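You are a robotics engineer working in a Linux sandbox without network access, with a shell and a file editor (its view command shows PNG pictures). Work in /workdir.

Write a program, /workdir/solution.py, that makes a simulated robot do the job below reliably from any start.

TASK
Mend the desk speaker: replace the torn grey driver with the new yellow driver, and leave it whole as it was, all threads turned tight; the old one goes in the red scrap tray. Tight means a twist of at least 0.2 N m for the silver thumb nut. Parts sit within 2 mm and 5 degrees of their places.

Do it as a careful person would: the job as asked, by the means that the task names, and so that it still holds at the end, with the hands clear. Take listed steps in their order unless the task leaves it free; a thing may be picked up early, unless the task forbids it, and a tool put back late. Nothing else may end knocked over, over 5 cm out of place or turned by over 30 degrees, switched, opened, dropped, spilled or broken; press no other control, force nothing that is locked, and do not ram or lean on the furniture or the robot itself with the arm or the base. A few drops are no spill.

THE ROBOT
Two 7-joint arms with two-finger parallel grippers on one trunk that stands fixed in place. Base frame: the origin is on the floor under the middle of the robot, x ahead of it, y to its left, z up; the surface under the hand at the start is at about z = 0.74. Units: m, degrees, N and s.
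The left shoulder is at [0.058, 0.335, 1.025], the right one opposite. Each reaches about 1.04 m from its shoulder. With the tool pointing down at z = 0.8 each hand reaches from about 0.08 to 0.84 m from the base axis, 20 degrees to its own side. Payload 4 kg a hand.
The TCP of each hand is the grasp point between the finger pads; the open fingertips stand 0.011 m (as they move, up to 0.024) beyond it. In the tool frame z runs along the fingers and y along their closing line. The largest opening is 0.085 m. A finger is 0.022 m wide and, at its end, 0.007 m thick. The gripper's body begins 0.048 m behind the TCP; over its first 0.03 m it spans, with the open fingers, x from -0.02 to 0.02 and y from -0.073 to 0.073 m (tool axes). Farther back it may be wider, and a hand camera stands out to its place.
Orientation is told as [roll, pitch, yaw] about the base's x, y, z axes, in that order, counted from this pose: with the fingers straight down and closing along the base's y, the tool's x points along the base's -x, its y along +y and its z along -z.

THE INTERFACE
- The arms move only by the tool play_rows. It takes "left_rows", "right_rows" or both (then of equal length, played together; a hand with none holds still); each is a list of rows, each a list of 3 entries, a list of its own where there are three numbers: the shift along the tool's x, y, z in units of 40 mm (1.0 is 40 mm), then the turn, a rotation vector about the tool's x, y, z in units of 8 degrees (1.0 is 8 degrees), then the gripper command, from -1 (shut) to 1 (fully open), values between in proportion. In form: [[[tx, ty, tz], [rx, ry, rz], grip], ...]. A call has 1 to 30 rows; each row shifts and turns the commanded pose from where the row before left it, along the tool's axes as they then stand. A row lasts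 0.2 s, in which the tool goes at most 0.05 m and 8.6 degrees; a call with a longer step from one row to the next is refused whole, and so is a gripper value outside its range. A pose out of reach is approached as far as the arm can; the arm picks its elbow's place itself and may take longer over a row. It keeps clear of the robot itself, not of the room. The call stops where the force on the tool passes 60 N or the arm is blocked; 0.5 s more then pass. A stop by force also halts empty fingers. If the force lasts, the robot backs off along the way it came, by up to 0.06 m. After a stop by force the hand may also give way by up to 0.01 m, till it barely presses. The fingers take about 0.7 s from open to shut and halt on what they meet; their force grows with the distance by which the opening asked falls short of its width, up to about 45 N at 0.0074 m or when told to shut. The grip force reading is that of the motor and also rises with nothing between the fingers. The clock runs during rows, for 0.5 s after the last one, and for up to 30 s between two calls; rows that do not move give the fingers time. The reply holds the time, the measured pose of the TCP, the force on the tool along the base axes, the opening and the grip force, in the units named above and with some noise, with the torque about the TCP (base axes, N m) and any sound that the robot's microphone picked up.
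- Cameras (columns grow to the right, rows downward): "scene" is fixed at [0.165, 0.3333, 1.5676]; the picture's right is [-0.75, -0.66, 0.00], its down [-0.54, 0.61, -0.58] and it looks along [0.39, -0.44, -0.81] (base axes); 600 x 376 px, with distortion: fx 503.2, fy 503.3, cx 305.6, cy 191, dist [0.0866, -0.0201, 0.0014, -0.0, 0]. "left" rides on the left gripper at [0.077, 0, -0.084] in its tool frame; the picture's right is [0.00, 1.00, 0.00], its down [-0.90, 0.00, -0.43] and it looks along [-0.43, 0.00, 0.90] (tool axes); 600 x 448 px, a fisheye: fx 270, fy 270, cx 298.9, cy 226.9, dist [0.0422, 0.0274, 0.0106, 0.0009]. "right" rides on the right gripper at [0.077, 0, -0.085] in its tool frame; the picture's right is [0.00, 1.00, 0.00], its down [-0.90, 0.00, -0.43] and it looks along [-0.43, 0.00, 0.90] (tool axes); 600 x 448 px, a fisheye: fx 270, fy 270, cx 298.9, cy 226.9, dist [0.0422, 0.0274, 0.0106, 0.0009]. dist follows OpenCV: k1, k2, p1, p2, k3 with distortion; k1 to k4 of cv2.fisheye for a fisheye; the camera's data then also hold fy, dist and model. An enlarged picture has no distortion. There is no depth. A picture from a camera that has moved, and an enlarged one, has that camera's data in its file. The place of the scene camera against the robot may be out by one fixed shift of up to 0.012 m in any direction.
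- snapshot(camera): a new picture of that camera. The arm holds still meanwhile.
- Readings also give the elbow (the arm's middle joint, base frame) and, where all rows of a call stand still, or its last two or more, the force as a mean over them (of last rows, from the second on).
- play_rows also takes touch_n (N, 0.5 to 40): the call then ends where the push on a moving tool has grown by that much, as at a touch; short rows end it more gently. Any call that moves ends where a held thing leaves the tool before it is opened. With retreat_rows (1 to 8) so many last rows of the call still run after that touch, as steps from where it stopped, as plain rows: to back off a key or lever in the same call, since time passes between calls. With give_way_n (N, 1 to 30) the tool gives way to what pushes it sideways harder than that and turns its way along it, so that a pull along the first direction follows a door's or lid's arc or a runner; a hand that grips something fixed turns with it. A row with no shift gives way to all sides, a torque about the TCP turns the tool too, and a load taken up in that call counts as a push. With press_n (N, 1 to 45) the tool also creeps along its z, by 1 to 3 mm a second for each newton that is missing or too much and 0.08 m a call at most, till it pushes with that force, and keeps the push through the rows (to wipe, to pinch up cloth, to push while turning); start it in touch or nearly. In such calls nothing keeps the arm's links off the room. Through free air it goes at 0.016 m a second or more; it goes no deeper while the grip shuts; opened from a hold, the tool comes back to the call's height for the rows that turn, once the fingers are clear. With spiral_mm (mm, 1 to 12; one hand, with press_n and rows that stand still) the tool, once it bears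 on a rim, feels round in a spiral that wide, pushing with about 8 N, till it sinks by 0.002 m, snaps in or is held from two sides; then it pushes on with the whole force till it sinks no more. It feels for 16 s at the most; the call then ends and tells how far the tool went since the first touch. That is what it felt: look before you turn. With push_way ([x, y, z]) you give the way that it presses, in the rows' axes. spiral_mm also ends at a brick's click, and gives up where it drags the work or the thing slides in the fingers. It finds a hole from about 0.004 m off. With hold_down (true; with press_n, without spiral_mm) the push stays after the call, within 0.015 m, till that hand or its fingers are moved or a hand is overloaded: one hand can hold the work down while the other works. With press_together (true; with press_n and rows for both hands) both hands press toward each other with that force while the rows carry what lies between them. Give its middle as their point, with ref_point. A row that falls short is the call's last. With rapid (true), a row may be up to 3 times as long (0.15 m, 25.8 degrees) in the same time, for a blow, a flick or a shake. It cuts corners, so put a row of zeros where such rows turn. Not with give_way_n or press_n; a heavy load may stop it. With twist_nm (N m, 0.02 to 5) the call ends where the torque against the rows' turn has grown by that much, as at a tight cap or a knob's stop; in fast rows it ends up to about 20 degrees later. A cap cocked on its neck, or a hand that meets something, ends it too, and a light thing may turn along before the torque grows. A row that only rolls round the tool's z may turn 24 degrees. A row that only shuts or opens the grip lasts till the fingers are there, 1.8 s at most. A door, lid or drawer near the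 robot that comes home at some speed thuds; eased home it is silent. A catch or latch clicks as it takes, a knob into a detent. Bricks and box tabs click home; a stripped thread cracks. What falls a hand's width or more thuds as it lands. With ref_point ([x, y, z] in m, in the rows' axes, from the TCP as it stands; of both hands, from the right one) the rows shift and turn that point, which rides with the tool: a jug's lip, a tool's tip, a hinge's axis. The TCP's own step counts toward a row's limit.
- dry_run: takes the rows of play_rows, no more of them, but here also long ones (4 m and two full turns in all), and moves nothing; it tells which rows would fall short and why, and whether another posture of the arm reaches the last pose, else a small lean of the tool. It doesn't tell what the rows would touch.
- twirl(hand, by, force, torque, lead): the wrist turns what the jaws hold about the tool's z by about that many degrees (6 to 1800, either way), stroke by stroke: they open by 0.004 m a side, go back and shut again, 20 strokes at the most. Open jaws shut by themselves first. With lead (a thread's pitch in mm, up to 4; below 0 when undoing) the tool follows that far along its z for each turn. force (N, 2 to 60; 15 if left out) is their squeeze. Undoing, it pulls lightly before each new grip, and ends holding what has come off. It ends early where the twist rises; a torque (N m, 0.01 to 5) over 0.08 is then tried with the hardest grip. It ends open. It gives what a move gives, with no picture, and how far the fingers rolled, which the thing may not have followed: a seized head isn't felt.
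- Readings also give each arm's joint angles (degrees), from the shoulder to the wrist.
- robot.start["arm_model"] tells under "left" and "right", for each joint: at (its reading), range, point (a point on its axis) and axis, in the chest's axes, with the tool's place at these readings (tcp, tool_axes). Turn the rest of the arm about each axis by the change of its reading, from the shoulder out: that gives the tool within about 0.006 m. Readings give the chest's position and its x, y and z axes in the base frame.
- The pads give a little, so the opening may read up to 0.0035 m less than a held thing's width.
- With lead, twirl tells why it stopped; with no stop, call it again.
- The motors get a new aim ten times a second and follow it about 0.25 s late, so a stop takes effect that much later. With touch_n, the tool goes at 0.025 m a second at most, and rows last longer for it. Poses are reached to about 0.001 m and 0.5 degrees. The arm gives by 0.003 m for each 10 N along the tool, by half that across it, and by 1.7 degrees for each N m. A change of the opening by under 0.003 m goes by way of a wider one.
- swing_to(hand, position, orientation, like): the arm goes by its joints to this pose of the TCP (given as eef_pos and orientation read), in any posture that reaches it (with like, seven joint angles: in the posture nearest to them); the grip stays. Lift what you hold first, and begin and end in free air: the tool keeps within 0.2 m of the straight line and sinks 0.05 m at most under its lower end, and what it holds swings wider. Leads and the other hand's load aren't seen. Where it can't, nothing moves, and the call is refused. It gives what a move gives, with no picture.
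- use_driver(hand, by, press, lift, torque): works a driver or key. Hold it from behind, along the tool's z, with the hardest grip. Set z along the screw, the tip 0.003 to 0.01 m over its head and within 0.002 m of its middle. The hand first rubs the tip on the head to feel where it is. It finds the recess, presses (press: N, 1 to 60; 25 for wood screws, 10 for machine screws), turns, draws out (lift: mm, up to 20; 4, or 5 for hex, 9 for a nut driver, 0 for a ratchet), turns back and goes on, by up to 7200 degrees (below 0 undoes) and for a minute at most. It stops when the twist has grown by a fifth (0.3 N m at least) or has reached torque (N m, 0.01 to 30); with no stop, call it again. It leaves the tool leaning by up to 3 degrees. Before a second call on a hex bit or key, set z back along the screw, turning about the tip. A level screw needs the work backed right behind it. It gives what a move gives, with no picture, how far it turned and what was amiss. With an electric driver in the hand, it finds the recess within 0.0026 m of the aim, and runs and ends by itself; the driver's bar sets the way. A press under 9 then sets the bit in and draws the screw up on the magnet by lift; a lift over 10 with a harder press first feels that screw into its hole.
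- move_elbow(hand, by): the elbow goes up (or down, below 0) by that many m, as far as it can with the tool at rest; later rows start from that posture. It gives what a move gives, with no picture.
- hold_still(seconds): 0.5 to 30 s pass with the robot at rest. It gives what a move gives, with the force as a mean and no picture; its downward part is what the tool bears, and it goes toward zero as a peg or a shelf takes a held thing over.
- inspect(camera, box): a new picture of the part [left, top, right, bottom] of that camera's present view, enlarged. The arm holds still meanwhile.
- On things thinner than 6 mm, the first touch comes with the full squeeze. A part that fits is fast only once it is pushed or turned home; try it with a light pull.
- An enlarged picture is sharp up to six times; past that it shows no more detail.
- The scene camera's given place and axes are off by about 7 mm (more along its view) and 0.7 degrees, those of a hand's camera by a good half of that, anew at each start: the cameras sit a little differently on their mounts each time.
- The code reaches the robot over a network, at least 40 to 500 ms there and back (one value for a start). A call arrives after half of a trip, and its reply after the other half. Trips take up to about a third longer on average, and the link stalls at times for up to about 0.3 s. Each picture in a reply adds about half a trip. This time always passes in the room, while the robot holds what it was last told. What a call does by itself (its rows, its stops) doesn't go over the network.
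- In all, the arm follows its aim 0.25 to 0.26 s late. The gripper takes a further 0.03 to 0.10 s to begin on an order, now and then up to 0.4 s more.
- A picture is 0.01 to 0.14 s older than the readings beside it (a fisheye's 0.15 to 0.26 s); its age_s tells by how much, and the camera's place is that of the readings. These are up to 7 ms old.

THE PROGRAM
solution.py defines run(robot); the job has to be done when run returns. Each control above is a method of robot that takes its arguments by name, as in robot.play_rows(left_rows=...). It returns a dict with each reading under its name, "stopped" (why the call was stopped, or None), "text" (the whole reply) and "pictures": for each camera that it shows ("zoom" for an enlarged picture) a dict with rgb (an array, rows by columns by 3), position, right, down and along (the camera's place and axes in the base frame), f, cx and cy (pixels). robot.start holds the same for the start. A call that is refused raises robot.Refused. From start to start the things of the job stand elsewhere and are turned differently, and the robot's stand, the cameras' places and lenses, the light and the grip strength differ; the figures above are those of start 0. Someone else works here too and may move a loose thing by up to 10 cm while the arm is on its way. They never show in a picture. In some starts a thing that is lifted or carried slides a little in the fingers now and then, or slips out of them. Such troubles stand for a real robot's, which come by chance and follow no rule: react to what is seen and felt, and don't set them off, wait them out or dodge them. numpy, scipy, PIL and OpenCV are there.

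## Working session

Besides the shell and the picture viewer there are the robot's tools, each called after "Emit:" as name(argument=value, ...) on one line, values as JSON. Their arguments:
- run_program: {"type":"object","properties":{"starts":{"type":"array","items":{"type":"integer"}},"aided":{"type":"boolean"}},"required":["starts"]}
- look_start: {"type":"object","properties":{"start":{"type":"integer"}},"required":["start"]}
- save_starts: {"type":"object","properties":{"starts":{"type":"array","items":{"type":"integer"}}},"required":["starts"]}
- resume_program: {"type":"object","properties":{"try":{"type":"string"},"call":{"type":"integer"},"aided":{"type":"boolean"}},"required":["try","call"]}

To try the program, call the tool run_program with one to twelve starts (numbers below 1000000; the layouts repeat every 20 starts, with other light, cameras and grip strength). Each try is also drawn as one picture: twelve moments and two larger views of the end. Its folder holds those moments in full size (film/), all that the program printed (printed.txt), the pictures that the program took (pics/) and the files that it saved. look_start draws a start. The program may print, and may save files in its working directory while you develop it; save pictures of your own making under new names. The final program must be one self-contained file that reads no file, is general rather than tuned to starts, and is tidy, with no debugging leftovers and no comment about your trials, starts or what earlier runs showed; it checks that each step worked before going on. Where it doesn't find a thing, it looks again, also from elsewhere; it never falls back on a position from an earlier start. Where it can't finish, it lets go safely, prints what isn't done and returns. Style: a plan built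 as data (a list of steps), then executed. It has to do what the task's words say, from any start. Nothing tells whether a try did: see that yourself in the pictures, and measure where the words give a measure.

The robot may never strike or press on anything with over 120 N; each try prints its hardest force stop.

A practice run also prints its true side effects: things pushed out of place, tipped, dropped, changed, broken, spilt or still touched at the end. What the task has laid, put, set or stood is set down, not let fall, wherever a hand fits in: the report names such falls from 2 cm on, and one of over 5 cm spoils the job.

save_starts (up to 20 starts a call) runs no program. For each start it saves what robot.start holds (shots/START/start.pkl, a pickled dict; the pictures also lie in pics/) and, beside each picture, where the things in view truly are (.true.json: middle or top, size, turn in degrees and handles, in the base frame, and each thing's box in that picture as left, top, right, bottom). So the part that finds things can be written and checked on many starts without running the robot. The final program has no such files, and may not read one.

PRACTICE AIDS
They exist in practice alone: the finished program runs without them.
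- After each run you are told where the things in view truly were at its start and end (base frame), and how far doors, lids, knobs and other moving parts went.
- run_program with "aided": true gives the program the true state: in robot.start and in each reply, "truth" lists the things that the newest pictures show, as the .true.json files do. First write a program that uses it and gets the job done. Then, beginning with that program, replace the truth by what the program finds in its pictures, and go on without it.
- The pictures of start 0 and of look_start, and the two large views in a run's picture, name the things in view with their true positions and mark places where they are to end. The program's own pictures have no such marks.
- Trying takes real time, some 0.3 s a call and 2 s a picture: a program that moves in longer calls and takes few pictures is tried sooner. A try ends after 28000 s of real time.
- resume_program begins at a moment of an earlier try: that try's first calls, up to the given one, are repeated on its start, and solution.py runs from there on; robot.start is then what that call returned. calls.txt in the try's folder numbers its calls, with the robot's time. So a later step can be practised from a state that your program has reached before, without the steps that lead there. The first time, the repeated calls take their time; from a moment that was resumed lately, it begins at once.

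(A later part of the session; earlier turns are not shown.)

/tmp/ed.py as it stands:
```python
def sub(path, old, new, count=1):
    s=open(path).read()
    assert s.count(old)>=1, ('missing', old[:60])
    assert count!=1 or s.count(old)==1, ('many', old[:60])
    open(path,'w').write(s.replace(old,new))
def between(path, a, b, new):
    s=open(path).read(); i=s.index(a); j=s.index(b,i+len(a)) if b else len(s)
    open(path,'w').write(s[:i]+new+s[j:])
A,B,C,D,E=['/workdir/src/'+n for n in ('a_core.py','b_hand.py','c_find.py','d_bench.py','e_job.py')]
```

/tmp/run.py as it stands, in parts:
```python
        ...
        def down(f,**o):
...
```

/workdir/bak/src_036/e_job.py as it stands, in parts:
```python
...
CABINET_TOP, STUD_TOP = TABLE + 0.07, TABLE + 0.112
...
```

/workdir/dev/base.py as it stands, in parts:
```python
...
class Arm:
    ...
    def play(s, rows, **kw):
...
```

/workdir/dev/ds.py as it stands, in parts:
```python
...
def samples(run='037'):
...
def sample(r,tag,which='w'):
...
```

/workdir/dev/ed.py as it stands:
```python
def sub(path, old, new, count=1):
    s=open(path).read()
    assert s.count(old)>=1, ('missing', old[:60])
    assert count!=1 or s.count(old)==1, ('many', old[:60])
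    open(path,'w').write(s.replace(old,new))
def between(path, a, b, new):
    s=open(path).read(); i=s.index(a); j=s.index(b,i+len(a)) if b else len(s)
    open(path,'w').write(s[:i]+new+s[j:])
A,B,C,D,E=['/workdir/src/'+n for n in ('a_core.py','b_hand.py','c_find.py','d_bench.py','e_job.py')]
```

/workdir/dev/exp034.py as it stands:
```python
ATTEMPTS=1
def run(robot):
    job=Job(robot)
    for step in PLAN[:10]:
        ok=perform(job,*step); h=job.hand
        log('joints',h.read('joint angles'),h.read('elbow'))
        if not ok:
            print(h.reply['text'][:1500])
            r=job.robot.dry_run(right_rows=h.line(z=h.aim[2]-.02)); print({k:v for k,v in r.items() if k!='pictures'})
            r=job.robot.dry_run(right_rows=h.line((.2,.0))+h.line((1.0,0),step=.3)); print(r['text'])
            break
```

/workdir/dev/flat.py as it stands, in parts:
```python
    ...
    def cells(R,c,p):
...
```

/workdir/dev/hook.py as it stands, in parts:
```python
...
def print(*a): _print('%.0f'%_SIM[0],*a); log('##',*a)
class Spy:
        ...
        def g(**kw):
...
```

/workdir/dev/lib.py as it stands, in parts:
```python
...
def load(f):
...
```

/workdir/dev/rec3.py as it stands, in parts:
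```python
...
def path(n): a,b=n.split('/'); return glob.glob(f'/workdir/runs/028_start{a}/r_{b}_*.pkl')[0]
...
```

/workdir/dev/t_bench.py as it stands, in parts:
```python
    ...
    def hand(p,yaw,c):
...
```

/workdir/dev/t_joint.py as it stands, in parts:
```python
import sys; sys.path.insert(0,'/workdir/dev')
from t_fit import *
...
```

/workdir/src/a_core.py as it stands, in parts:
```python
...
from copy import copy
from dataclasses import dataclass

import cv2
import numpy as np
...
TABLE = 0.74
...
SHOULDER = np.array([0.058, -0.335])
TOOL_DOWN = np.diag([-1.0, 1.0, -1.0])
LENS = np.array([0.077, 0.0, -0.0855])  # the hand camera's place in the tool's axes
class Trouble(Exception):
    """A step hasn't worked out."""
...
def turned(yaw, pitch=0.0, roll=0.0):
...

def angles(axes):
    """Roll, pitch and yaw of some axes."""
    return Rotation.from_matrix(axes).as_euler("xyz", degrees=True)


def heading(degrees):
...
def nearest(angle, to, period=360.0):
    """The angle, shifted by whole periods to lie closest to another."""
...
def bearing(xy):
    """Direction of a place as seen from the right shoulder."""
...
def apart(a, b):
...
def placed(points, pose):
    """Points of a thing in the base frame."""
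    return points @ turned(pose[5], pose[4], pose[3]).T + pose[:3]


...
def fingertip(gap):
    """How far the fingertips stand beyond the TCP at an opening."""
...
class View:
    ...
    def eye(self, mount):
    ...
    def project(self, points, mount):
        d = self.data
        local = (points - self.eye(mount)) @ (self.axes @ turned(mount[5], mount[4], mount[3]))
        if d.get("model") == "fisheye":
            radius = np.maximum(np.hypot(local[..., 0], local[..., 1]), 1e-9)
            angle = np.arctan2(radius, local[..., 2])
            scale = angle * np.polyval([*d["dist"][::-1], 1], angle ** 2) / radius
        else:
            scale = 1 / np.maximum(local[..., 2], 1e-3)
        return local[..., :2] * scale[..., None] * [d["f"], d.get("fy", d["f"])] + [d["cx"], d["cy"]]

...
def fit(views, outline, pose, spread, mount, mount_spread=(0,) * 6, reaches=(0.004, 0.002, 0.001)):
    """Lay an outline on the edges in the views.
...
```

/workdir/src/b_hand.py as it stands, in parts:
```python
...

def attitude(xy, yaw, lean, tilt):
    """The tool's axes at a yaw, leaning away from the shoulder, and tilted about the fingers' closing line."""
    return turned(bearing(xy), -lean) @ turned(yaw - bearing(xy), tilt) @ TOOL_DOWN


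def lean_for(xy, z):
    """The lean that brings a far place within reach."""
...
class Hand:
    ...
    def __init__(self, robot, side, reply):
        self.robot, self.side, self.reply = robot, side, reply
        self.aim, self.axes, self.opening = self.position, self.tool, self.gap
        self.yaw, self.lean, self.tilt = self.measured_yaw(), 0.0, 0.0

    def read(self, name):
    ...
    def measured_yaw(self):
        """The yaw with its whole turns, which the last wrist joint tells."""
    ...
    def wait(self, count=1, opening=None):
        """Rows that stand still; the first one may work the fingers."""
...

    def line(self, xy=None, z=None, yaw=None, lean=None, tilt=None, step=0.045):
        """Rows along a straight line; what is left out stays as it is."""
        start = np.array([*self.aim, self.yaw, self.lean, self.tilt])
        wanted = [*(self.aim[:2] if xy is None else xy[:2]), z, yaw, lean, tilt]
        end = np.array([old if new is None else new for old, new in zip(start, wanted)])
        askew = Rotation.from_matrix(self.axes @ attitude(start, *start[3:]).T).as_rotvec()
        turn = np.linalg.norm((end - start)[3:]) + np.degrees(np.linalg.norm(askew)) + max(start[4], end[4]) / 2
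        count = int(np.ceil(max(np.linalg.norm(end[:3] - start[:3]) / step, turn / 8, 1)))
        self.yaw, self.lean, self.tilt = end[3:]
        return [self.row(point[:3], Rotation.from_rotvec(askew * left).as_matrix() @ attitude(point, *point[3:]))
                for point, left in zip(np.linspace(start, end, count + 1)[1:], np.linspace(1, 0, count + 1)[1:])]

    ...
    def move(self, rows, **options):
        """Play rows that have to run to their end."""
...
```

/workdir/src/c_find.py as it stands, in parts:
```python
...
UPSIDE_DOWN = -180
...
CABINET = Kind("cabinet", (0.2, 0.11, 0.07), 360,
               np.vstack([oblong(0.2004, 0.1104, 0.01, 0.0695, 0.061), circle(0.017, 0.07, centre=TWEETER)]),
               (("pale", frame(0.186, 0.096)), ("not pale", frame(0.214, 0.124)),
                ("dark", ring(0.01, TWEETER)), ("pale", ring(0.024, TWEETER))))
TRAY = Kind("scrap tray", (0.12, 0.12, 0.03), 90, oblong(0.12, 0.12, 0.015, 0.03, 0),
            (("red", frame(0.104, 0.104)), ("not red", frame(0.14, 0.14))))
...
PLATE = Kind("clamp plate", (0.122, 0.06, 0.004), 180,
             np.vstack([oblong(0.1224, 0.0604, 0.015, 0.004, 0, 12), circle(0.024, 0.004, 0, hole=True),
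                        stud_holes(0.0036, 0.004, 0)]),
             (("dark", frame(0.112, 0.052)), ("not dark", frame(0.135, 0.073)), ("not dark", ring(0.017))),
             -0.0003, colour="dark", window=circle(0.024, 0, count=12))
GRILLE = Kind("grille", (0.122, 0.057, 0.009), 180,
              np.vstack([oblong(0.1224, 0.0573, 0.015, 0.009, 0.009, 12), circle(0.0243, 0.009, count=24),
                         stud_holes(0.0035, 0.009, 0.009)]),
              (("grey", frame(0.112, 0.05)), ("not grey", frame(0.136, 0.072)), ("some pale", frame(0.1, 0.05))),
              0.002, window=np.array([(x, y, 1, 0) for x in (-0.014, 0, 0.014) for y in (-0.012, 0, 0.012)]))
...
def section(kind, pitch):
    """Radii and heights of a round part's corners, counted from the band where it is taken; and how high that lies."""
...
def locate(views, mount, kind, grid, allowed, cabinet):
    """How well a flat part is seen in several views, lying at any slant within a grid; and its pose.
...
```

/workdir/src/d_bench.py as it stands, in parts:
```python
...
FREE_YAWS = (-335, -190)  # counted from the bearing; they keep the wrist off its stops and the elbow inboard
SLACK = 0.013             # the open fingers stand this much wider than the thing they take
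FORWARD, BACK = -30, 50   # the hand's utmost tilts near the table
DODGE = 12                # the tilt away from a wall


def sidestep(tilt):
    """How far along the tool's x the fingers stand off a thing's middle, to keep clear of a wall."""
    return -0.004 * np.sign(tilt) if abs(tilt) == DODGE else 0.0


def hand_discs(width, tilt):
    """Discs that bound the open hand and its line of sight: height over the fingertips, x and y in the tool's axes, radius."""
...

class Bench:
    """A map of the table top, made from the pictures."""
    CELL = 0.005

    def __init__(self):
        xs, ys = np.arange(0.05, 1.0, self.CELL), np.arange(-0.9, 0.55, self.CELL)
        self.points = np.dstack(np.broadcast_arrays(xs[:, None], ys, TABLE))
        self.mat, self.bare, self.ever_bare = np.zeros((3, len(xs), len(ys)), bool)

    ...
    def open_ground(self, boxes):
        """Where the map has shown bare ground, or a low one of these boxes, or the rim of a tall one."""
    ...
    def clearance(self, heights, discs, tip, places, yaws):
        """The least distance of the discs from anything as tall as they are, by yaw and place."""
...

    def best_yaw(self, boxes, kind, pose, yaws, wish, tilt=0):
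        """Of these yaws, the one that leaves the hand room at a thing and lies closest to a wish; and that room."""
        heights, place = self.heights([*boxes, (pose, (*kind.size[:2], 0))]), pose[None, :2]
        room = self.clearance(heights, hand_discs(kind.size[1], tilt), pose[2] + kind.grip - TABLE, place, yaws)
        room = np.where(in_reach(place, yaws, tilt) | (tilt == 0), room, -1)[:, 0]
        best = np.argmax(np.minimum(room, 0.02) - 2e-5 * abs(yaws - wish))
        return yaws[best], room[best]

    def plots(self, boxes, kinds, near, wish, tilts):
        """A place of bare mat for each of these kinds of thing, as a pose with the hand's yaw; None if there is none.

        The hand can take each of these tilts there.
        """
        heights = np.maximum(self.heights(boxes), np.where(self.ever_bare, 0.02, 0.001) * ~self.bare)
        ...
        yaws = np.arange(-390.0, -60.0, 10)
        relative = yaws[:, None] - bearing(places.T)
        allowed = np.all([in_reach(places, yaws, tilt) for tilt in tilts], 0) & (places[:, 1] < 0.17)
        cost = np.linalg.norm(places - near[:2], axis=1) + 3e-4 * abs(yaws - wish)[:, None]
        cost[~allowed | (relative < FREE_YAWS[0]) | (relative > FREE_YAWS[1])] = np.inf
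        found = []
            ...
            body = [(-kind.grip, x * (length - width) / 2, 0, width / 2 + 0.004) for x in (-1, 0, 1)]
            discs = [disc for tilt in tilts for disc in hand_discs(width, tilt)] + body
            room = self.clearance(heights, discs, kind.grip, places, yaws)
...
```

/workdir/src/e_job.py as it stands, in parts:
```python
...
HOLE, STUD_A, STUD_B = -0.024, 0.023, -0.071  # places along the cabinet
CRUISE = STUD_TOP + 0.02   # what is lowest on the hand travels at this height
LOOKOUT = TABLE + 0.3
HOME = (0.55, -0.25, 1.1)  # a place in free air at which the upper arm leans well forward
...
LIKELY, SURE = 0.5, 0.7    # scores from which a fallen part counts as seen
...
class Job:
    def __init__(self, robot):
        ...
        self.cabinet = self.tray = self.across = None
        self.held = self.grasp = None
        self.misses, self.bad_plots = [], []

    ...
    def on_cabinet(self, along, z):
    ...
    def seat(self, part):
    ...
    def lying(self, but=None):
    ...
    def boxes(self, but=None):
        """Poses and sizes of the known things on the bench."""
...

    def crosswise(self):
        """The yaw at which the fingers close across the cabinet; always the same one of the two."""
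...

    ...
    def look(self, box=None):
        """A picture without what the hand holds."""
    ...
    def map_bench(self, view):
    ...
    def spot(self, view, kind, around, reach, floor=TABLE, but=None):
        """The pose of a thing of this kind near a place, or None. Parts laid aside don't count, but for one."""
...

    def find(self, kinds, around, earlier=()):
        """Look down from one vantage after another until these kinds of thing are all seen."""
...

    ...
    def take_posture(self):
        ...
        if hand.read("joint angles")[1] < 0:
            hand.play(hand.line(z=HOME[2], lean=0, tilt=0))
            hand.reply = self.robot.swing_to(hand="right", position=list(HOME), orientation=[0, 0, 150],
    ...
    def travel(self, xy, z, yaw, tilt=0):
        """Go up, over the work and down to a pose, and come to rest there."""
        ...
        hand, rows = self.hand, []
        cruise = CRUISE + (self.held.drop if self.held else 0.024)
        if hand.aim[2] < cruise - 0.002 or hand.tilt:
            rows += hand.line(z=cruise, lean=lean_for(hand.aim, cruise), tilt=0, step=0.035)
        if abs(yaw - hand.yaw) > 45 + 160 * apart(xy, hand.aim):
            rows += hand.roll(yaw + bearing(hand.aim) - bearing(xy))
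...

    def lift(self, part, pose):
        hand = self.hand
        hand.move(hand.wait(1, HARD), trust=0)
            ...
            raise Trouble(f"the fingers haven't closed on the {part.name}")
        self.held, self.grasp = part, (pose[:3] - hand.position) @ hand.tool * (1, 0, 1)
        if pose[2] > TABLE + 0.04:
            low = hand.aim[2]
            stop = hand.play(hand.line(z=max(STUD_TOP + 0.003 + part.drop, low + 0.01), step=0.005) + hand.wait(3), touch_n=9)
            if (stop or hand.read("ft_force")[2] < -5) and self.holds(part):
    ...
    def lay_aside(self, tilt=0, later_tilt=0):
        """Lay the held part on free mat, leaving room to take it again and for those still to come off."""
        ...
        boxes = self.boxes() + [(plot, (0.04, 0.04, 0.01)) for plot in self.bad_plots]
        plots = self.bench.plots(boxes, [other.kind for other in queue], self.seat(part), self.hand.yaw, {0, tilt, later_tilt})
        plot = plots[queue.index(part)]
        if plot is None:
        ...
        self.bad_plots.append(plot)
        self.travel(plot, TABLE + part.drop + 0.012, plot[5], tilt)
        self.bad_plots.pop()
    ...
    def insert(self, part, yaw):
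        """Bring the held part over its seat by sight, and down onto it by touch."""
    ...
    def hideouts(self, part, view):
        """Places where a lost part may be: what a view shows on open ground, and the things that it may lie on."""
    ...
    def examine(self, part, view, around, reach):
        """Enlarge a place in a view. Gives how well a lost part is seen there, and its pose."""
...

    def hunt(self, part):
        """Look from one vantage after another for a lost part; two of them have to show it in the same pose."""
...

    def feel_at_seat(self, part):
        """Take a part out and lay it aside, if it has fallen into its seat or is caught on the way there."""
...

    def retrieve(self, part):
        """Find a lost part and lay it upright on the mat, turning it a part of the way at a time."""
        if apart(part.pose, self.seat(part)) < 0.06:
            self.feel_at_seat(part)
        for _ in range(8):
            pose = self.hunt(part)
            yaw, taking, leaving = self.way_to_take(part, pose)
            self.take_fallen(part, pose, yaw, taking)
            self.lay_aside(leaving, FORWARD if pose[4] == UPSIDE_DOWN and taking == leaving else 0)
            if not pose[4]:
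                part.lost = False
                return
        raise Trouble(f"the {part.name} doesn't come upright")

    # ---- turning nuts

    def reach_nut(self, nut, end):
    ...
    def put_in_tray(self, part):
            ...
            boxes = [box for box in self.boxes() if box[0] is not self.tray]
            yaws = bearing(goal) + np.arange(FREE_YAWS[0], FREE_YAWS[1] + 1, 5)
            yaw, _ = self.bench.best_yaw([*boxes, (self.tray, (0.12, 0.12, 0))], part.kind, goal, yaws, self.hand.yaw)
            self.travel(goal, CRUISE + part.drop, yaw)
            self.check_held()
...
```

```bash
cd /workdir; cat dev/lib.py; grep -l dry_run dev/*.py runs/*/solution.py 2>/dev/null | head -3; grep -h -i -m3 "dry" runs/*/log.txt runs/*/printed.txt 2>/dev/null | head -8; cp bak/solution_036.py solution.py
```

```text
import sys,os,json,glob,pickle,time
for f in sorted(glob.glob('/workdir/src/[a-d]_*.py')): exec(compile(open(f).read(),f,'exec'))
np.set_printoptions(precision=4, suppress=True, linewidth=170)
def load(f):
    d=pickle.load(open(f,'rb')); l=d['last']; o=l['right_orientation']
    v=View(d['pic'],np.array(l['right_eef_pos']),turned(o[2],o[1],o[0])@TOOL_DOWN,l['right_finger_gap']); v.truth=d['truth']; v.name=f.split('/')[-1][2:-4]; v.yaw=o[2]; v.extra=d
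    return v
def truth(v,name,near=None):
    c=[t for t in v.truth if name in t['name'] and 'centre' in t]
    if near is not None: c.sort(key=lambda t:np.linalg.norm(np.array(t['centre'][:2])-near[:2]))
    return c[0] if c else None
def draw(v,outline,pose,mount,K=2,im=None):
    if im is None:
        im=cv2.resize(v.data['rgb'],None,fx=K,fy=K,interpolation=cv2.INTER_CUBIC); cv2.putText(im,v.name,(4,24),0,0.9,(0,255,0),2)
    e=find_edges(v,outline,pose,mount,0.001)
    if e:
        uv=v.project(placed(e[0],pose),mount)
        for a,b,n,s in zip(uv,e[1],e[2],e[3]):
            ok=s and abs((a-b)@n)<1.2
            cv2.circle(im,tuple(np.round(((a+.5)*K-.5)*8).astype(int)),12,(0,255,0) if ok else (255,0,255),-1,cv2.LINE_AA,3)
    return im
def sheet(ims,cols=3,W=600,out='/tmp/m.png'):
    ims=[cv2.resize(i,(W,int(W*i.shape[0]/i.shape[1])),interpolation=cv2.INTER_AREA) for i in ims]
    H=max(i.shape[0] for i in ims); ims=[np.pad(i,((0,H-i.shape[0]),(0,0),(0,0))) for i in ims]
    while len(ims)%cols: ims.append(ims[0]*0)
    cv2.imwrite(out,np.vstack([np.hstack(ims[i:i+cols]) for i in range(0,len(ims),cols)])[...,::-1])
def things(s):
    T={}
    for c in('right','left','scene'):
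        for t in json.load(open(f'/workdir/shots/{s}/pics/000_{c}.true.json'))['things']: T.setdefault(t['name'],t)
    return T
def startview(s,side='right'):
    d=pickle.load(open(f'/workdir/shots/{s}/start.pkl','rb')); o=d[side+'_orientation']
    v=View(d['pictures'][side],np.array(d[side+'_eef_pos']),turned(o[2],o[1],o[0])@TOOL_DOWN,d[side+'_finger_gap']); v.name=str(s); v.truth=list(things(s).values()); return v
STARTS=list(range(20))+list(range(100,120))
dev/exp026.py
dev/exp034.py
runs/026_start0/solution.py
```

```bash
cd /workdir; grep -n -A3 dry_run dev/exp034.py | head -20; cp -r src bak/src_038pre; cat > /tmp/e1.py <<'EOF'
import sys; sys.path.insert(0,'/workdir/dev')
from ed import *
sub(B,'''def attitude(xy, yaw, lean, tilt):
    """The tool's axes at a yaw, leaning away from the shoulder, and tilted about the fingers' closing line."""
    return turned(bearing(xy), -lean) @ turned(yaw - bearing(xy), tilt) @ TOOL_DOWN
''','''def attitude(xy, yaw, lean, tilt, cant):
    """The tool's axes at a yaw: leaning away from the shoulder, tilted about the fingers' closing line and canted along it."""
    return turned(bearing(xy), -lean) @ turned(yaw - bearing(xy), tilt, cant) @ TOOL_DOWN
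''')
sub(B,"self.yaw, self.lean, self.tilt = self.measured_yaw(), 0.0, 0.0","self.yaw, self.lean, self.tilt, self.cant = self.measured_yaw(), 0.0, 0.0, 0.0")
sub(B,"lean=None, tilt=None, step=0.045","lean=None, tilt=None, cant=None, step=0.045")
sub(B,"self.yaw, self.lean, self.tilt])","self.yaw, self.lean, self.tilt, self.cant])")
sub(B,"z, yaw, lean, tilt]","z, yaw, lean, tilt, cant]")
sub(B,"self.yaw, self.lean, self.tilt = end[3:]","self.yaw, self.lean, self.tilt, self.cant = end[3:]")

between(D,'def sidestep(tilt):','class Bench:','''def hand_discs(width, tilt=0, offset=0):
    """Discs that bound the open hand and its line of sight: height over the fingertips, x and y in the tool's axes, radius."""
    half = (width + SLACK) / 2
    side = [(0.002, 0, half, 0.012), (0.03, 0, half + 0.018, 0.016), (0.055, 0, 0.055, 0.022)]
    middle = [(0.03, 0.02, 0, 0.012), (0.06, 0.04, 0, 0.015), (0.085, 0.08, 0, 0.03), (0.085, 0, 0, 0.05),
              (0.17, 0, 0, 0.075), (0.33, 0, 0, 0.075)]
    cos, sin = heading(tilt)
    return [(h * cos + x * sin - (r - 0.011) * abs(sin), x * cos - h * sin + offset, y, r)
            for h, x, y, r in side + [(h, x, -y, r) for h, x, y, r in side] + middle]


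def in_reach(places, slant):
    """Whether the wrist is neither too near to the shoulder nor too far, nor out at the wall, given the way it slants."""
    wrist = places[..., :2] - SHOULDER + 0.31 * slant
    distance, outward = np.linalg.norm(wrist, axis=-1), np.minimum(places[..., 1] - SHOULDER[1], 0.07) - wrist[..., 1]
    return (distance > 0.28) & (distance < 0.68) & (outward < 0.01)


''')
sub(D,'''    def best_yaw(self, boxes, kind, pose, yaws, wish, tilt=0):
        """Of these yaws, the one that leaves the hand room at a thing and lies closest to a wish; and that room."""
        heights, place = self.heights([*boxes, (pose, (*kind.size[:2], 0))]), pose[None, :2]
        room = self.clearance(heights, hand_discs(kind.size[1], tilt), pose[2] + kind.grip - TABLE, place, yaws)
        room = np.where(in_reach(place, yaws, tilt) | (tilt == 0), room, -1)[:, 0]
        best = np.argmax(np.minimum(room, 0.02) - 2e-5 * abs(yaws - wish))
        return yaws[best], room[best]

    def plots(self, boxes, kinds, near, wish, tilts):
        """A place of bare mat for each of these kinds of thing, as a pose with the hand's yaw; None if there is none.

        The hand can take each of these tilts there.
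        """''','''    def best_yaw(self, boxes, kind, pose, wish):
        """The yaw that leaves the hand room at a thing and lies closest to a wish."""
        yaws = bearing(pose) + np.arange(FREE_YAWS[0], FREE_YAWS[1] + 1, 5)
        heights = self.heights([*boxes, (pose, (*kind.size[:2], 0))])
        room = self.clearance(heights, hand_discs(kind.size[1]), pose[2] + kind.grip - TABLE, pose[None, :2], yaws)
        return yaws[np.argmax(np.minimum(room[:, 0], 0.02) - 2e-5 * abs(yaws - wish))]

    def plots(self, boxes, kinds, near, wish, stances):
        """A place of bare mat for each of these kinds of thing, as a pose with the hand's yaw; None if there is none.

        The hand can take each of these stances there: a tilt, and an offset along the tool's x.
        """''')
sub(D,"allowed = np.all([in_reach(places, yaws, tilt) for tilt in tilts], 0) & (places[:, 1] < 0.17)",
 "allowed = np.all([in_reach(places, heading(tilt)[1] * heading(yaws).T[:, None]) for tilt, _ in stances], 0)")
sub(D,"cost[~allowed | (relative < FREE_YAWS[0])","cost[~allowed | (places[:, 1] > 0.17) | (relative < FREE_YAWS[0])")
sub(D,"discs = [disc for tilt in tilts for disc in hand_discs(width, tilt)] + body","discs = [disc for stance in stances for disc in hand_discs(width, *stance)] + body")
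sub(D,'''FORWARD, BACK = -30, 50   # the hand's utmost tilts near the table
DODGE = 12                # the tilt away from a wall
''','')
open(D,'a').write('''

# ---------------------------------------------------------------- getting at fallen parts

FORWARD, BACK = -30, 50   # the hand's utmost tilts near the table
WAY_YAWS = (-340, -130)   # the yaws, counted from the bearing, at which the hand can come


@dataclass
class Way:
    """How the hand comes at a fallen part."""
    tip: np.ndarray    # the point between the closed fingertips
    yaw: float
    tilt: float
    cant: float
    width: float       # of what they close on
    opening: float
    rank: float        # how much speaks against it
    leaving: float = 0  # the tilt at which the part is then set down

    @property
    def lean(self):
        return lean_for(self.tip, self.tip[2] + 0.03)

    @property
    def axes(self):
        return attitude(self.tip, self.yaw, self.lean, self.tilt, self.cant)

    def resembles(self, other):
        return np.linalg.norm(self.tip - other.tip) < 0.012 and np.linalg.norm(self.axes - other.axes) < 0.5

    def body(self):
        """Points all over the hand."""
        back, x, y, side = np.meshgrid(np.arange(0, 0.066, 0.005), np.linspace(-1, 1, 5), (0, 0.5, 1), (-1, 1))
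        x = x * np.interp(back, (0.025, 0.045), (0.011, 0.0195))
        y = side * (self.opening / 2 + y * np.interp(back, (0.003, 0.025, 0.045), (0.008, 0.015, 0.031)))
        blocks = [np.array([x, y, back]), np.mgrid[-0.02:0.02:5j, -0.07:0.07:15j, 0.065:0.1:3j],
                  np.mgrid[-0.04:0.04:9j, -0.04:0.04:9j, 0.095:0.33:8j], np.mgrid[0.05:0.1:6j, -0.025:0.025:6j, 0.09:0.13:3j]]
        return self.tip + np.hstack([block.reshape(3, -1) for block in blocks]).T * (1, 1, -1) @ self.axes.T


def round_ways(kind, pose):
    """Ways to take a round part by its band, as deep as the ground allows; at best they turn it more nearly upright."""
    yaws = nearest(pose[5], bearing(pose) + WAY_YAWS[0] + 2.5, 5) + np.arange(0, np.ptp(WAY_YAWS), 5)
    askew = np.round(abs(nearest(yaws - pose[5], 0)))
    if pose[4] == UPSIDE_DOWN:
        turns, moves = [(yaws, FORWARD, BACK)], [yaws]
    elif pose[4]:
        turns = [(yaws[askew == 0], 0, BACK), (yaws[askew == 180], BACK + FORWARD, FORWARD)]
        moves = [yaws[askew % 180 == 0], yaws[askew % 180 == 90]]
    else:
        turns, moves = [], [yaws]
    radii, heights, rise = section(kind, pose[4])
    band, width = (0.0, 2 * np.interp(0, heights, radii)) if pose[4] else (kind.grip + 0.004, kind.size[1])
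    dodges = [(move, tilt, tilt) for move in moves for tilt in (0, 12, -12, 24, -24)]
    for rank, (choice, tilt, leaving) in enumerate(turns + dodges):
        cos, sin = heading(tilt)
        sidestep = -0.004 * np.sign(tilt) * (tilt == leaving)
        depth = min(0.004, (rise + band - 0.0007 - (0.011 + abs(sidestep)) * abs(sin)) / cos)
        for yaw in choice:
            endwise = pose[4] % 180 and abs(nearest(yaw - pose[5], 0, 180)) > 45
            tip = pose[:3] + (0, 0, band) + attitude(pose, yaw, 0, tilt, 0) @ (sidestep, 0, depth)
            yield Way(tip, yaw, tilt, 0, width, width + SLACK + 0.01 * bool(endwise), rank, leaving)


def flat_ways(kind, pose):
    """Ways to take a flat part across its width, however it slants."""
    _, width, height = kind.size
    for end, dodge, along, depth in product((0, 180), (0, 15, -15, 30, -30, 45), (0, 0.018, -0.018, 0.036, -0.036),
                                            (0.008, 0.004, 0.002)):
        axes = axes_of(pose) @ turned(end, dodge)
        cant, tilt, yaw = angles(axes)
        tip = placed(np.array([along, 0, height - depth + 0.011 * abs(heading(dodge)[1])]), pose)
        yaw = nearest(yaw, bearing(tip) + np.mean(WAY_YAWS))
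        if WAY_YAWS[0] < yaw - bearing(tip) < WAY_YAWS[1]:
            rank = (abs(dodge) + abs(tilt)) / 30 + abs(along) / 0.018 + 0.008 / depth
            yield Way(tip, yaw, tilt, cant, width, width + SLACK, rank, dodge)


def room_for(points, solids):
    """How far some points keep from the table and from some solids; a square one stands for a round one.

    Height counts tenfold, since the hand feels its way down.
    """
    room = 10 * (points[..., 2] + 0.001 - TABLE)
    for pose, size in solids:
        local = abs((points[..., :2] - pose[:2]) @ turned(pose[5])[:2, :2])
        aside = np.linalg.norm(local, axis=-1) - size[0] / 2 if size[0] == size[1] else (local - np.divide(size[:2], 2)).max(-1)
        room = np.minimum(room, np.maximum(aside, 10 * (points[..., 2] + 0.001 - pose[2] - size[2])))
    return room.min(-1)
''')
sub(A,"from dataclasses import dataclass\n","from dataclasses import dataclass\nfrom itertools import product\n")
sub(A,'''def angles(axes):''','''def axes_of(pose):
    return turned(pose[5], pose[4], pose[3])


def angles(axes):''')
sub(A,"return points @ turned(pose[5], pose[4], pose[3]).T + pose[:3]","return points @ axes_of(pose).T + pose[:3]")
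sub(A,"@ (self.axes @ turned(mount[5], mount[4], mount[3]))","@ (self.axes @ axes_of(mount))")
sub(A,"@ turned(pose[5], pose[4], pose[3])\n    points[:, 2]","@ axes_of(pose)\n    points[:, 2]")
EOF
python3 /tmp/e1.py
cat > dev/t_cache.py <<'EOF'
from ds import *
def trial(args):
    r,tag=args
    vs,D,t=sample(r,tag); kind=GRILLE if tag.startswith('grill') else PLATE; mount,cab=vs[0].extra['mount'],vs[0].extra['cabinet']
    if not t or t['centre'][2]<.7: return None
    b=Bench(); b.mat,b.bare,b.ever_bare=D['bench']; g=b.open_ground(D['boxes'])
    steps=np.arange(-.2,.2,.004); grid=np.stack(np.meshgrid(cab[0]+steps,cab[1]+steps,TABLE+np.arange(-.004,.16,.004),indexing='ij'),-1)
    s,p=locate(vs,mount,kind,grid,g[b.cells(grid)],cab)
    R=axes_of(p); q,_,share=fit([v for v in vs if (v.eye(mount)-p[:3])@R[:,2]>.1],kind.outline,p,(.002,.002,.002,3,3,3),mount,reaches=(.003,.002,.0015))
    return dict(r=r,tag=tag,s=s,p=p,q=q,share=share,t=t,cab=cab,D=D,truth=vs[-1].truth)
if __name__=='__main__':
    from multiprocessing import Pool
    with Pool(2) as p: out=[x for x in p.imap(trial,samples()) if x]
    pickle.dump(out,open('/tmp/flats.pkl','wb')); print(len(out))
EOF
cd dev; OMP_NUM_THREADS=1 python3 t_cache.py
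```

```text
9:            r=job.robot.dry_run(right_rows=h.line(z=h.aim[2]-.02)); print({k:v for k,v in r.items() if k!='pictures'})
10:            r=job.robot.dry_run(right_rows=h.line((.2,.0))+h.line((1.0,0),step=.3)); print(r['text'])
11-            break
36
```

```bash
cd /workdir; cat > /tmp/e2.py <<'EOF'
import sys; sys.path.insert(0,'/workdir/dev')
from ed import *
sub(E,'''        self.held = self.grasp = None
''','''        self.held = self.grasp = self.hang = None  # the held part, its place in the tool's axes and its depth below the TCP
''')
sub(E,'''    def crosswise(self):''','''    def solids(self):
        """The known things, more finely than their boxes."""
        walls = [(np.array([*(self.tray[:2] + 0.058 * heading(yaw)), TABLE, 0, 0, yaw]), (0.004, 0.12, 0.03))
                 for yaw in self.tray[5] + np.arange(0, 360, 90)]
        return [(self.cabinet, CABINET.size), *walls, *((part.pose, part.kind.size) for part in self.lying()),
                *((self.on_cabinet(stud, TABLE), (0.009, 0.009, STUD_TOP - TABLE)) for stud in (STUD_A, STUD_B)),
                *((self.seat(part), part.kind.size) for part in self.parts.values() if part.fitted)]

    def crosswise(self):''')
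sub(E,'''        yaws = bearing(pose) + np.arange(FREE_YAWS[0], FREE_YAWS[1] + 1, 5)
        return self.bench.best_yaw(self.boxes(part), part.kind, pose, yaws, wish)[0]
''','''        return self.bench.best_yaw(self.boxes(part), part.kind, pose, wish)
''')
sub(E,'''            yaws = bearing(goal) + np.arange(FREE_YAWS[0], FREE_YAWS[1] + 1, 5)
            yaw, _ = self.bench.best_yaw([*boxes, (self.tray, (0.12, 0.12, 0))], part.kind, goal, yaws, self.hand.yaw)
''','''            yaw = self.bench.best_yaw([*boxes, (self.tray, (0.12, 0.12, 0))], part.kind, goal, self.hand.yaw)
''')
sub(E,'''    def find(self, kinds''','''    def circuit(self, around):
        """Views toward a place from all sides, one after another."""
        for side in range(180, 540, 45):
            eye = around[:2] + 0.19 * heading(bearing(around) + side)
            yaw = np.clip(nearest(side + 180, -250), -345, -160)
            xy = np.clip(eye + LENS[0] * heading(bearing(eye) + yaw), (0.28, -0.45), (0.65, 0.18))
            xy = SHOULDER + np.clip(apart(xy, SHOULDER), 0.3, 0.68) * heading(bearing(xy))
            self.travel(xy, np.interp(xy[0], (0.42, 0.55), (LOOKOUT - 0.08, LOOKOUT)), bearing(xy) + yaw)
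            view = self.look()
            self.map_bench(view)
            tray = self.spot(view, TRAY, self.tray, 0.15)
            self.tray = self.tray if tray is None else tray
            yield view

    def find(self, kinds''')
sub(E,"hand.play(hand.line(z=HOME[2], lean=0, tilt=0))","hand.play(hand.line(z=HOME[2], lean=0, tilt=0, cant=0))")
sub(E,'''        cruise = CRUISE + (self.held.drop if self.held else 0.024)
        if hand.aim[2] < cruise - 0.002 or hand.tilt:
            rows += hand.line(z=cruise, lean=lean_for(hand.aim, cruise), tilt=0, step=0.035)
''','''        cruise = CRUISE + (self.hang if self.held else 0.024)
        if hand.tilt or hand.cant:
            rows += hand.line(z=max(hand.aim[2], cruise), step=0.02)
        if hand.aim[2] < cruise - 0.002 or rows:
            rows += hand.line(z=cruise, lean=lean_for(hand.aim, cruise), tilt=0, cant=0, step=0.035)
''')
sub(E,'''    def lift(self, part, pose):
        hand = self.hand''','''    def lift(self, part, pose, sag=0.0):
        hand = self.hand''')
sub(E,'''        self.held, self.grasp = part, (pose[:3] - hand.position) @ hand.tool * (1, 0, 1)
''','''        self.held, self.grasp, self.hang = part, (pose[:3] - hand.position) @ hand.tool * (1, 0, 1), part.drop + sag
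''')
sub(E,"max(STUD_TOP + 0.003 + part.drop, low + 0.01)","max(STUD_TOP + 0.003 + self.hang, low + 0.01)")
sub(E,'''        plots = self.bench.plots(boxes, [other.kind for other in queue], self.seat(part), self.hand.yaw, {0, tilt, later_tilt})
''','''        offset = (turned(0, tilt) @ TOOL_DOWN @ self.grasp)[0] * bool(part.lost and part.kind.symmetry)
        stances = {(0, 0), (tilt, offset), (later_tilt, 0)}
        plots = self.bench.plots(boxes, [other.kind for other in queue], self.seat(part), self.hand.yaw, stances)
''')
sub(E,"self.travel(plot, TABLE + part.drop + 0.012, plot[5], tilt)","self.travel(plot[:2] - offset * heading(plot[5]), TABLE + part.drop + 0.012, plot[5], tilt)")
between(E,'    def hunt(self, part):','    def feel_at_seat','''    def hunt_round(self, part):
        """The pose of a lost round part, or None; two views have to agree on it."""
        def same(pose, other):
            return pose[4] == other[4] and np.linalg.norm((pose - other)[:3]) < 0.004

        sightings, best = [], (LIKELY, None)
        for view in self.circuit(part.pose):
            for first, earlier in sorted(sightings, key=lambda sighting: -sighting[0])[:3]:
                score, pose = self.examine(part, view, earlier, 0.015)
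                if score > LIKELY and same(pose, earlier) and (first + score) / 2 > best[0]:
                    best = (first + score) / 2, pose
                if best[0] > SURE:
                    return best[1]
            for place in self.hideouts(part, view):
                score, pose = self.examine(part, view, place, 0.054)
                if score > LIKELY and self.misses_at(pose) < 3 and not any(same(pose, seen) for _, seen in sightings):
                    sightings.append((score, pose))
        return best[1]

    def hunt_flat(self, part):
        """The pose of a lost flat part, or None."""
        views, steps = list(self.circuit(part.pose)), np.arange(-0.2, 0.2, 0.004)
        axes = part.pose[0] + steps, part.pose[1] + steps, TABLE + np.arange(-0.004, 0.16, 0.004)
        grid = np.stack(np.meshgrid(*axes, indexing="ij"), -1)
        ground = self.bench.open_ground(self.boxes())[self.bench.cells(grid)]
        score, pose = locate(views, self.mount, part.kind, grid, ground, self.cabinet)
        facing = [view for view in views if (view.position - pose[:3]) @ axes_of(pose)[:, 2] > 0.1]
        fitted, _, share = fit(facing, part.kind.outline, pose, (0.002, 0.002, 0.002, 3, 3, 3), self.mount,
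                               reaches=(0.003, 0.002, 0.0015))
        return fitted if share > 0.5 else pose if score > 0.4 else None

    def hunt(self, part):
        """Look for a lost part from all sides of where it was lost; if that is in vain, round its seat the next time."""
        self.hand.opening = 0.085
        pose = self.hunt_flat(part) if part.kind.symmetry else self.hunt_round(part)
        if pose is None:
            part.pose = self.seat(part)
            raise Trouble(f"the {part.name} can't be found")
        part.pose = pose
        return pose

    def misses_at(self, pose):
        """How often the hand has failed to take something at a place."""
        return sum(apart(place, pose) < 0.005 for place, _ in self.misses)

    def best_way(self, ways):
        """Of these ways, the best untried one that the arm can reach; and the room that it leaves."""
        ways = [way for way in ways if in_reach(way.tip, -way.axes[:2, 2] * bool(way.tilt or way.cant) ) or not (way.tilt or way.cant)]
        ways = [way for way in ways if not any(way.resembles(tried) for _, tried in self.misses)]
        if not ways:
            raise Trouble("the fingers can't get there")
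        bodies = np.array([way.body() for way in ways])
        unknown = ndimage.grey_dilation(self.bench.heights([(pose, (*size[:2], 0)) for pose, size in self.boxes()]), 3)
        rooms = np.minimum(room_for(bodies, self.solids()), 10 * (bodies[..., 2] + 0.001 - TABLE - unknown[self.bench.cells(bodies)]).min(1))
        costs = [0.01 * way.rank + 2e-5 * abs(way.yaw - self.crosswise()) for way in ways]
        best = np.argmax(100 * np.minimum(rooms, 0.003) + np.minimum(rooms, 0.015) - costs)
        return ways[best], rooms[best]

    def come_at(self, way, beyond=0.0):
        """Bring the fingers along their axis to a way's point, feeling for anything in the way. Gives how far they fall short."""
        hand = self.hand
        goal = way.tip - way.axes[:, 2] * fingertip(way.width)
        start, end = goal - 0.04 * way.axes[:, 2], goal + beyond * way.axes[:, 2]
        hand.opening = way.opening
        self.travel(start, max(start[2], CRUISE + 0.024 + 0.06 * np.hypot(*way.axes[:2, 2])), way.yaw)
        hand.move(hand.line(lean=way.lean, tilt=way.tilt, cant=way.cant) + hand.wait(2))
        hand.play(hand.line(z=start[2], step=0.005) + hand.line(end, end[2], step=0.005), touch_n=6)
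        return np.linalg.norm(goal - hand.position)

    def take_fallen(self, part, pose, way):
        self.misses.append((pose, way))
        if self.come_at(way) > 0.006:
            raise Trouble(f"the fingers met something over the {part.name}")
        slant = max(np.hypot(*axes_of(pose)[2, :2]), abs(heading(way.leaving)[1]))
        self.lift(part, pose, (part.kind.size[0] / 2 + apart(way.tip, pose)) * slant * bool(part.kind.symmetry))
        self.misses.clear()

''')
between(E,'    def retrieve(self, part):','    # ---- turning nuts','''    def retrieve(self, part):
        """Find a lost part and lay it upright on the mat, turning it a part of the way at a time."""
        flat = bool(part.kind.symmetry)
        if not flat and apart(part.pose, self.seat(part)) < 0.06:
            self.feel_at_seat(part)
        for _ in range(8):
            pose = self.hunt(part)
            way, room = self.best_way((flat_ways if flat else round_ways)(part.kind, pose))
            self.take_fallen(part, pose, way)
            self.lay_aside(way.leaving, FORWARD if pose[4] == UPSIDE_DOWN and way.tilt == way.leaving else 0)
            if flat or not pose[4]:
                part.lost = False
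                return
        raise Trouble(f"the {part.name} doesn't come upright")

''')
EOF
python3 /tmp/e2.py
cat > dev/t_ways.py <<'EOF'
from lib import *
exec(compile(open('/workdir/src/e_job.py').read(),'e_job','exec'))
last=load(glob.glob('/workdir/runs/037_start0/z_003*')[0]).extra['last']
class Fake:
    class Refused(Exception): pass
    start=last
def setup(x):
    job=Job(Fake()); D=x['D']; job.cabinet,job.tray=x['cab'],D['tray']; job.bench.mat,job.bench.bare,job.bench.ever_bare=D['bench']
    for k,(f,p,l) in D['parts'].items(): job.parts[k].fitted,job.parts[k].pose,job.parts[k].laid=f,p,l
    part=job.parts['grille' if x['tag'].startswith('grill') else 'clamp plate']; part.lost=True; part.fitted=False
    return job,part
if __name__=='__main__':
  for x in pickle.load(open('/tmp/flats.pkl','rb')):
    job,part=setup(x); pose=x['q'] if x['share']>.5 else x['p']; t0=time.time()
    loc=(pose[:2]-job.cabinet[:2])@turned(job.cabinet[5])[:2,:2]
    txt='%-2s %-6s sh%.2f loc %s z%3.0f r%4.0f p%4.0f y%4.0f'%(x['r'].split('start')[1],x['tag'],x['share'],np.round(loc*1e3),(pose[2]-TABLE)*1e3,pose[3],pose[4],nearest(pose[5]-job.cabinet[5],0,180))
    try:
        w,room=job.best_way(flat_ways(part.kind,pose)); l=(w.tip-pose[:3])@axes_of(pose)
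        print(txt,'| room %5.1f yaw %4.0f tilt %3.0f cant %3.0f dodge %3.0f along %3.0f h %.0f'%(room*1e3,w.yaw-bearing(w.tip),w.tilt,w.cant,w.leaving,l[0]*1e3,l[2]*1e3),'%.1fs'%(time.time()-t0))
    except Trouble as e: print(txt,e)
EOF
cd dev; python3 t_ways.py
```

```text
0  clamp1 sh0.53 loc [-23.  -0.] z 76 r   1 p  -0 y   0 | room   8.2 yaw -306 tilt  -0 cant   1 dodge   0 along   0 h -4 0.1s
0  clamp2 sh0.68 loc [-52. -32.] z 74 r  -5 p   6 y  12 | room  13.6 yaw -295 tilt  -9 cant  -5 dodge -15 along -18 h 3 0.1s
0  grill3 sh0.53 loc [-37. -84.] z  0 r   1 p   0 y  -3 | room -26.5 yaw -319 tilt  30 cant   1 dodge  30 along  36 h 6 0.2s
1  clamp2 sh0.55 loc [-42. -89.] z -2 r   1 p   0 y  -1 | room -19.0 yaw -174 tilt -30 cant  -1 dodge -30 along  36 h 5 0.1s
1  grill1 sh0.79 loc [-174.  -16.] z -2 r  -0 p  -0 y  40 | room -492.0 yaw -305 tilt -15 cant   0 dodge -15 along  36 h 10 0.1s
11 clamp3 sh0.68 loc [-30. 135.] z  7 r  -0 p   9 y  -2 | room   8.8 yaw -155 tilt   9 cant  -0 dodge   0 along   0 h -4 0.2s
11 clamp4 sh0.66 loc [64. 64.] z 29 r  68 p  -1 y  -0 | room -1920.5 yaw -290 tilt  15 cant  73 dodge  45 along -36 h 10 0.1s
11 grill1 sh0.78 loc [-24.   0.] z 81 r  -0 p   0 y   1 | room   7.0 yaw -169 tilt   0 cant  -0 dodge   0 along   0 h 1 0.1s
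11 grill2 sh0.90 loc [-73.  17.] z 88 r -39 p   3 y  55 | room  11.1 yaw -298 tilt  -3 cant  39 dodge   0 along -36 h 1 0.1s
12 clamp4 sh0.67 loc [-25.  -0.] z 82 r   0 p  -9 y   0 | room   7.4 yaw -163 tilt   9 cant  -0 dodge   0 along  -0 h -4 0.1s
12 clamp5 sh0.78 loc [-33.  42.] z 72 r -14 p  -5 y -19 | room -13.4 yaw -173 tilt -19 cant -15 dodge -15 along -36 h 5 0.1s
12 grill1 sh0.96 loc [-50.  15.] z 81 r  -0 p   0 y   3 | room   7.7 yaw -160 tilt   0 cant  -0 dodge   0 along  -0 h 1 0.1s
12 grill2 sh0.84 loc [-25.   0.] z 81 r  -0 p   0 y   1 | room   5.0 yaw -163 tilt   0 cant  -0 dodge   0 along   0 h 1 0.1s
12 grill3 sh0.79 loc [-28. 105.] z  4 r  -2 p   4 y -24 | room  -4.1 yaw -174 tilt   4 cant  -2 dodge   0 along -36 h 1 0.1s
14 clamp1 sh0.78 loc [37. 35.] z 73 r  10 p   2 y -24 | room   3.4 yaw -268 tilt   2 cant  10 dodge   0 along  18 h -0 0.1s
2  clamp4 sh0.77 loc [41. 15.] z 81 r   5 p  -9 y   9 | room  20.5 yaw -306 tilt  -9 cant   5 dodge   0 along   0 h -4 0.1s
2  grill1 sh0.95 loc [-54.  17.] z 81 r  -0 p   0 y  19 | room  22.1 yaw -302 tilt   0 cant  -0 dodge   0 along   0 h 5 0.1s
3  clamp1 sh0.65 loc [-24.   0.] z 77 r  -1 p   0 y  -0 | room   8.5 yaw -292 tilt  -0 cant   1 dodge   0 along  -0 h -4 0.1s
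3  clamp2 sh0.77 loc [-92.  18.] z 70 r   1 p  10 y   6 | room  10.8 yaw -292 tilt  -5 cant   1 dodge -15 along   0 h 3 0.1s
3  clamp3 sh0.81 loc [33. 13.] z 77 r   0 p  -0 y -22 | room   9.1 yaw -307 tilt  -0 cant   0 dodge   0 along  -0 h -4 0.1s
3  grill4 sh0.32 loc [-16. -69.] z 10 r  41 p  -4 y  -2 | room -98.2 yaw -328 tilt  36 cant -54 dodge  45 along  36 h 15 0.1s
4  grill1 sh0.82 loc [  8. -14.] z 92 r -34 p   8 y  25 | room   5.4 yaw -253 tilt  -4 cant -34 dodge -15 along  -0 h 4 0.1s
5  clamp4 sh0.80 loc [-71.  16.] z 92 r  50 p  -0 y  15 | room   4.1 yaw -240 tilt  19 cant  54 dodge  30 along  36 h 1 0.1s
5  grill1 sh0.87 loc [ -7. 134.] z -2 r  -1 p  -0 y -11 | room   4.6 yaw -276 tilt  -0 cant  -1 dodge   0 along   0 h 5 0.1s
5  grill2 sh0.81 loc [ 25. 127.] z -2 r  -0 p   0 y  15 | room   2.8 yaw -246 tilt   0 cant  -0 dodge   0 along  -0 h 7 0.1s
5  grill3 sh0.92 loc [-22.   6.] z105 r -52 p   2 y   2 | room   3.3 yaw -264 tilt  -2 cant  52 dodge   0 along   0 h 7 0.1s
6  clamp1 sh0.80 loc [-10.  13.] z 96 r  -8 p -24 y   0 | room  29.2 yaw -305 tilt  24 cant   8 dodge   0 along   0 h -4 0.1s
6  grill2 sh0.72 loc [36. 95.] z -2 r  -2 p   0 y -11 | room -26.8 yaw -307 tilt   0 cant  -2 dodge   0 along  18 h 7 0.1s
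7  clamp2 sh0.63 loc [-38. 114.] z  9 r  -5 p   5 y  39 | room   2.7 yaw -267 tilt  10 cant   5 dodge  15 along  18 h -1 0.1s
7  grill1 sh0.72 loc [-18.  94.] z  2 r   2 p  -3 y  -2 | room -22.1 yaw -312 tilt  27 cant   3 dodge  30 along  36 h 13 0.2s
9  clamp4 sh0.58 loc [-24.  -0.] z 77 r   1 p  -1 y  -0 | room   7.7 yaw -335 tilt  -1 cant   1 dodge   0 along  -0 h -4 0.2s
9  clamp5 sh0.59 loc [-24.  -1.] z 77 r   3 p   0 y   0 | room   6.9 yaw -335 tilt   0 cant   3 dodge   0 along   0 h -4 0.2s
9  clamp6 sh0.70 loc [-52.  34.] z 74 r   4 p   6 y -16 | room   2.9 yaw -167 tilt -36 cant  -4 dodge -30 along  36 h 7 0.1s
9  grill1 sh0.86 loc [-25.   0.] z 81 r   0 p  -0 y  -1 | room   5.1 yaw -336 tilt  -0 cant   0 dodge   0 along   0 h 1 0.2s
9  grill2 sh0.85 loc [-24.   1.] z 81 r   0 p  -0 y  -0 | room   5.6 yaw -335 tilt  -0 cant   0 dodge   0 along  -0 h 1 0.2s
9  grill3 sh0.80 loc [ 10. 119.] z -2 r  -0 p   1 y -85 | room   2.1 yaw -227 tilt   1 cant  -0 dodge   0 along  36 h 7 0.1s
```

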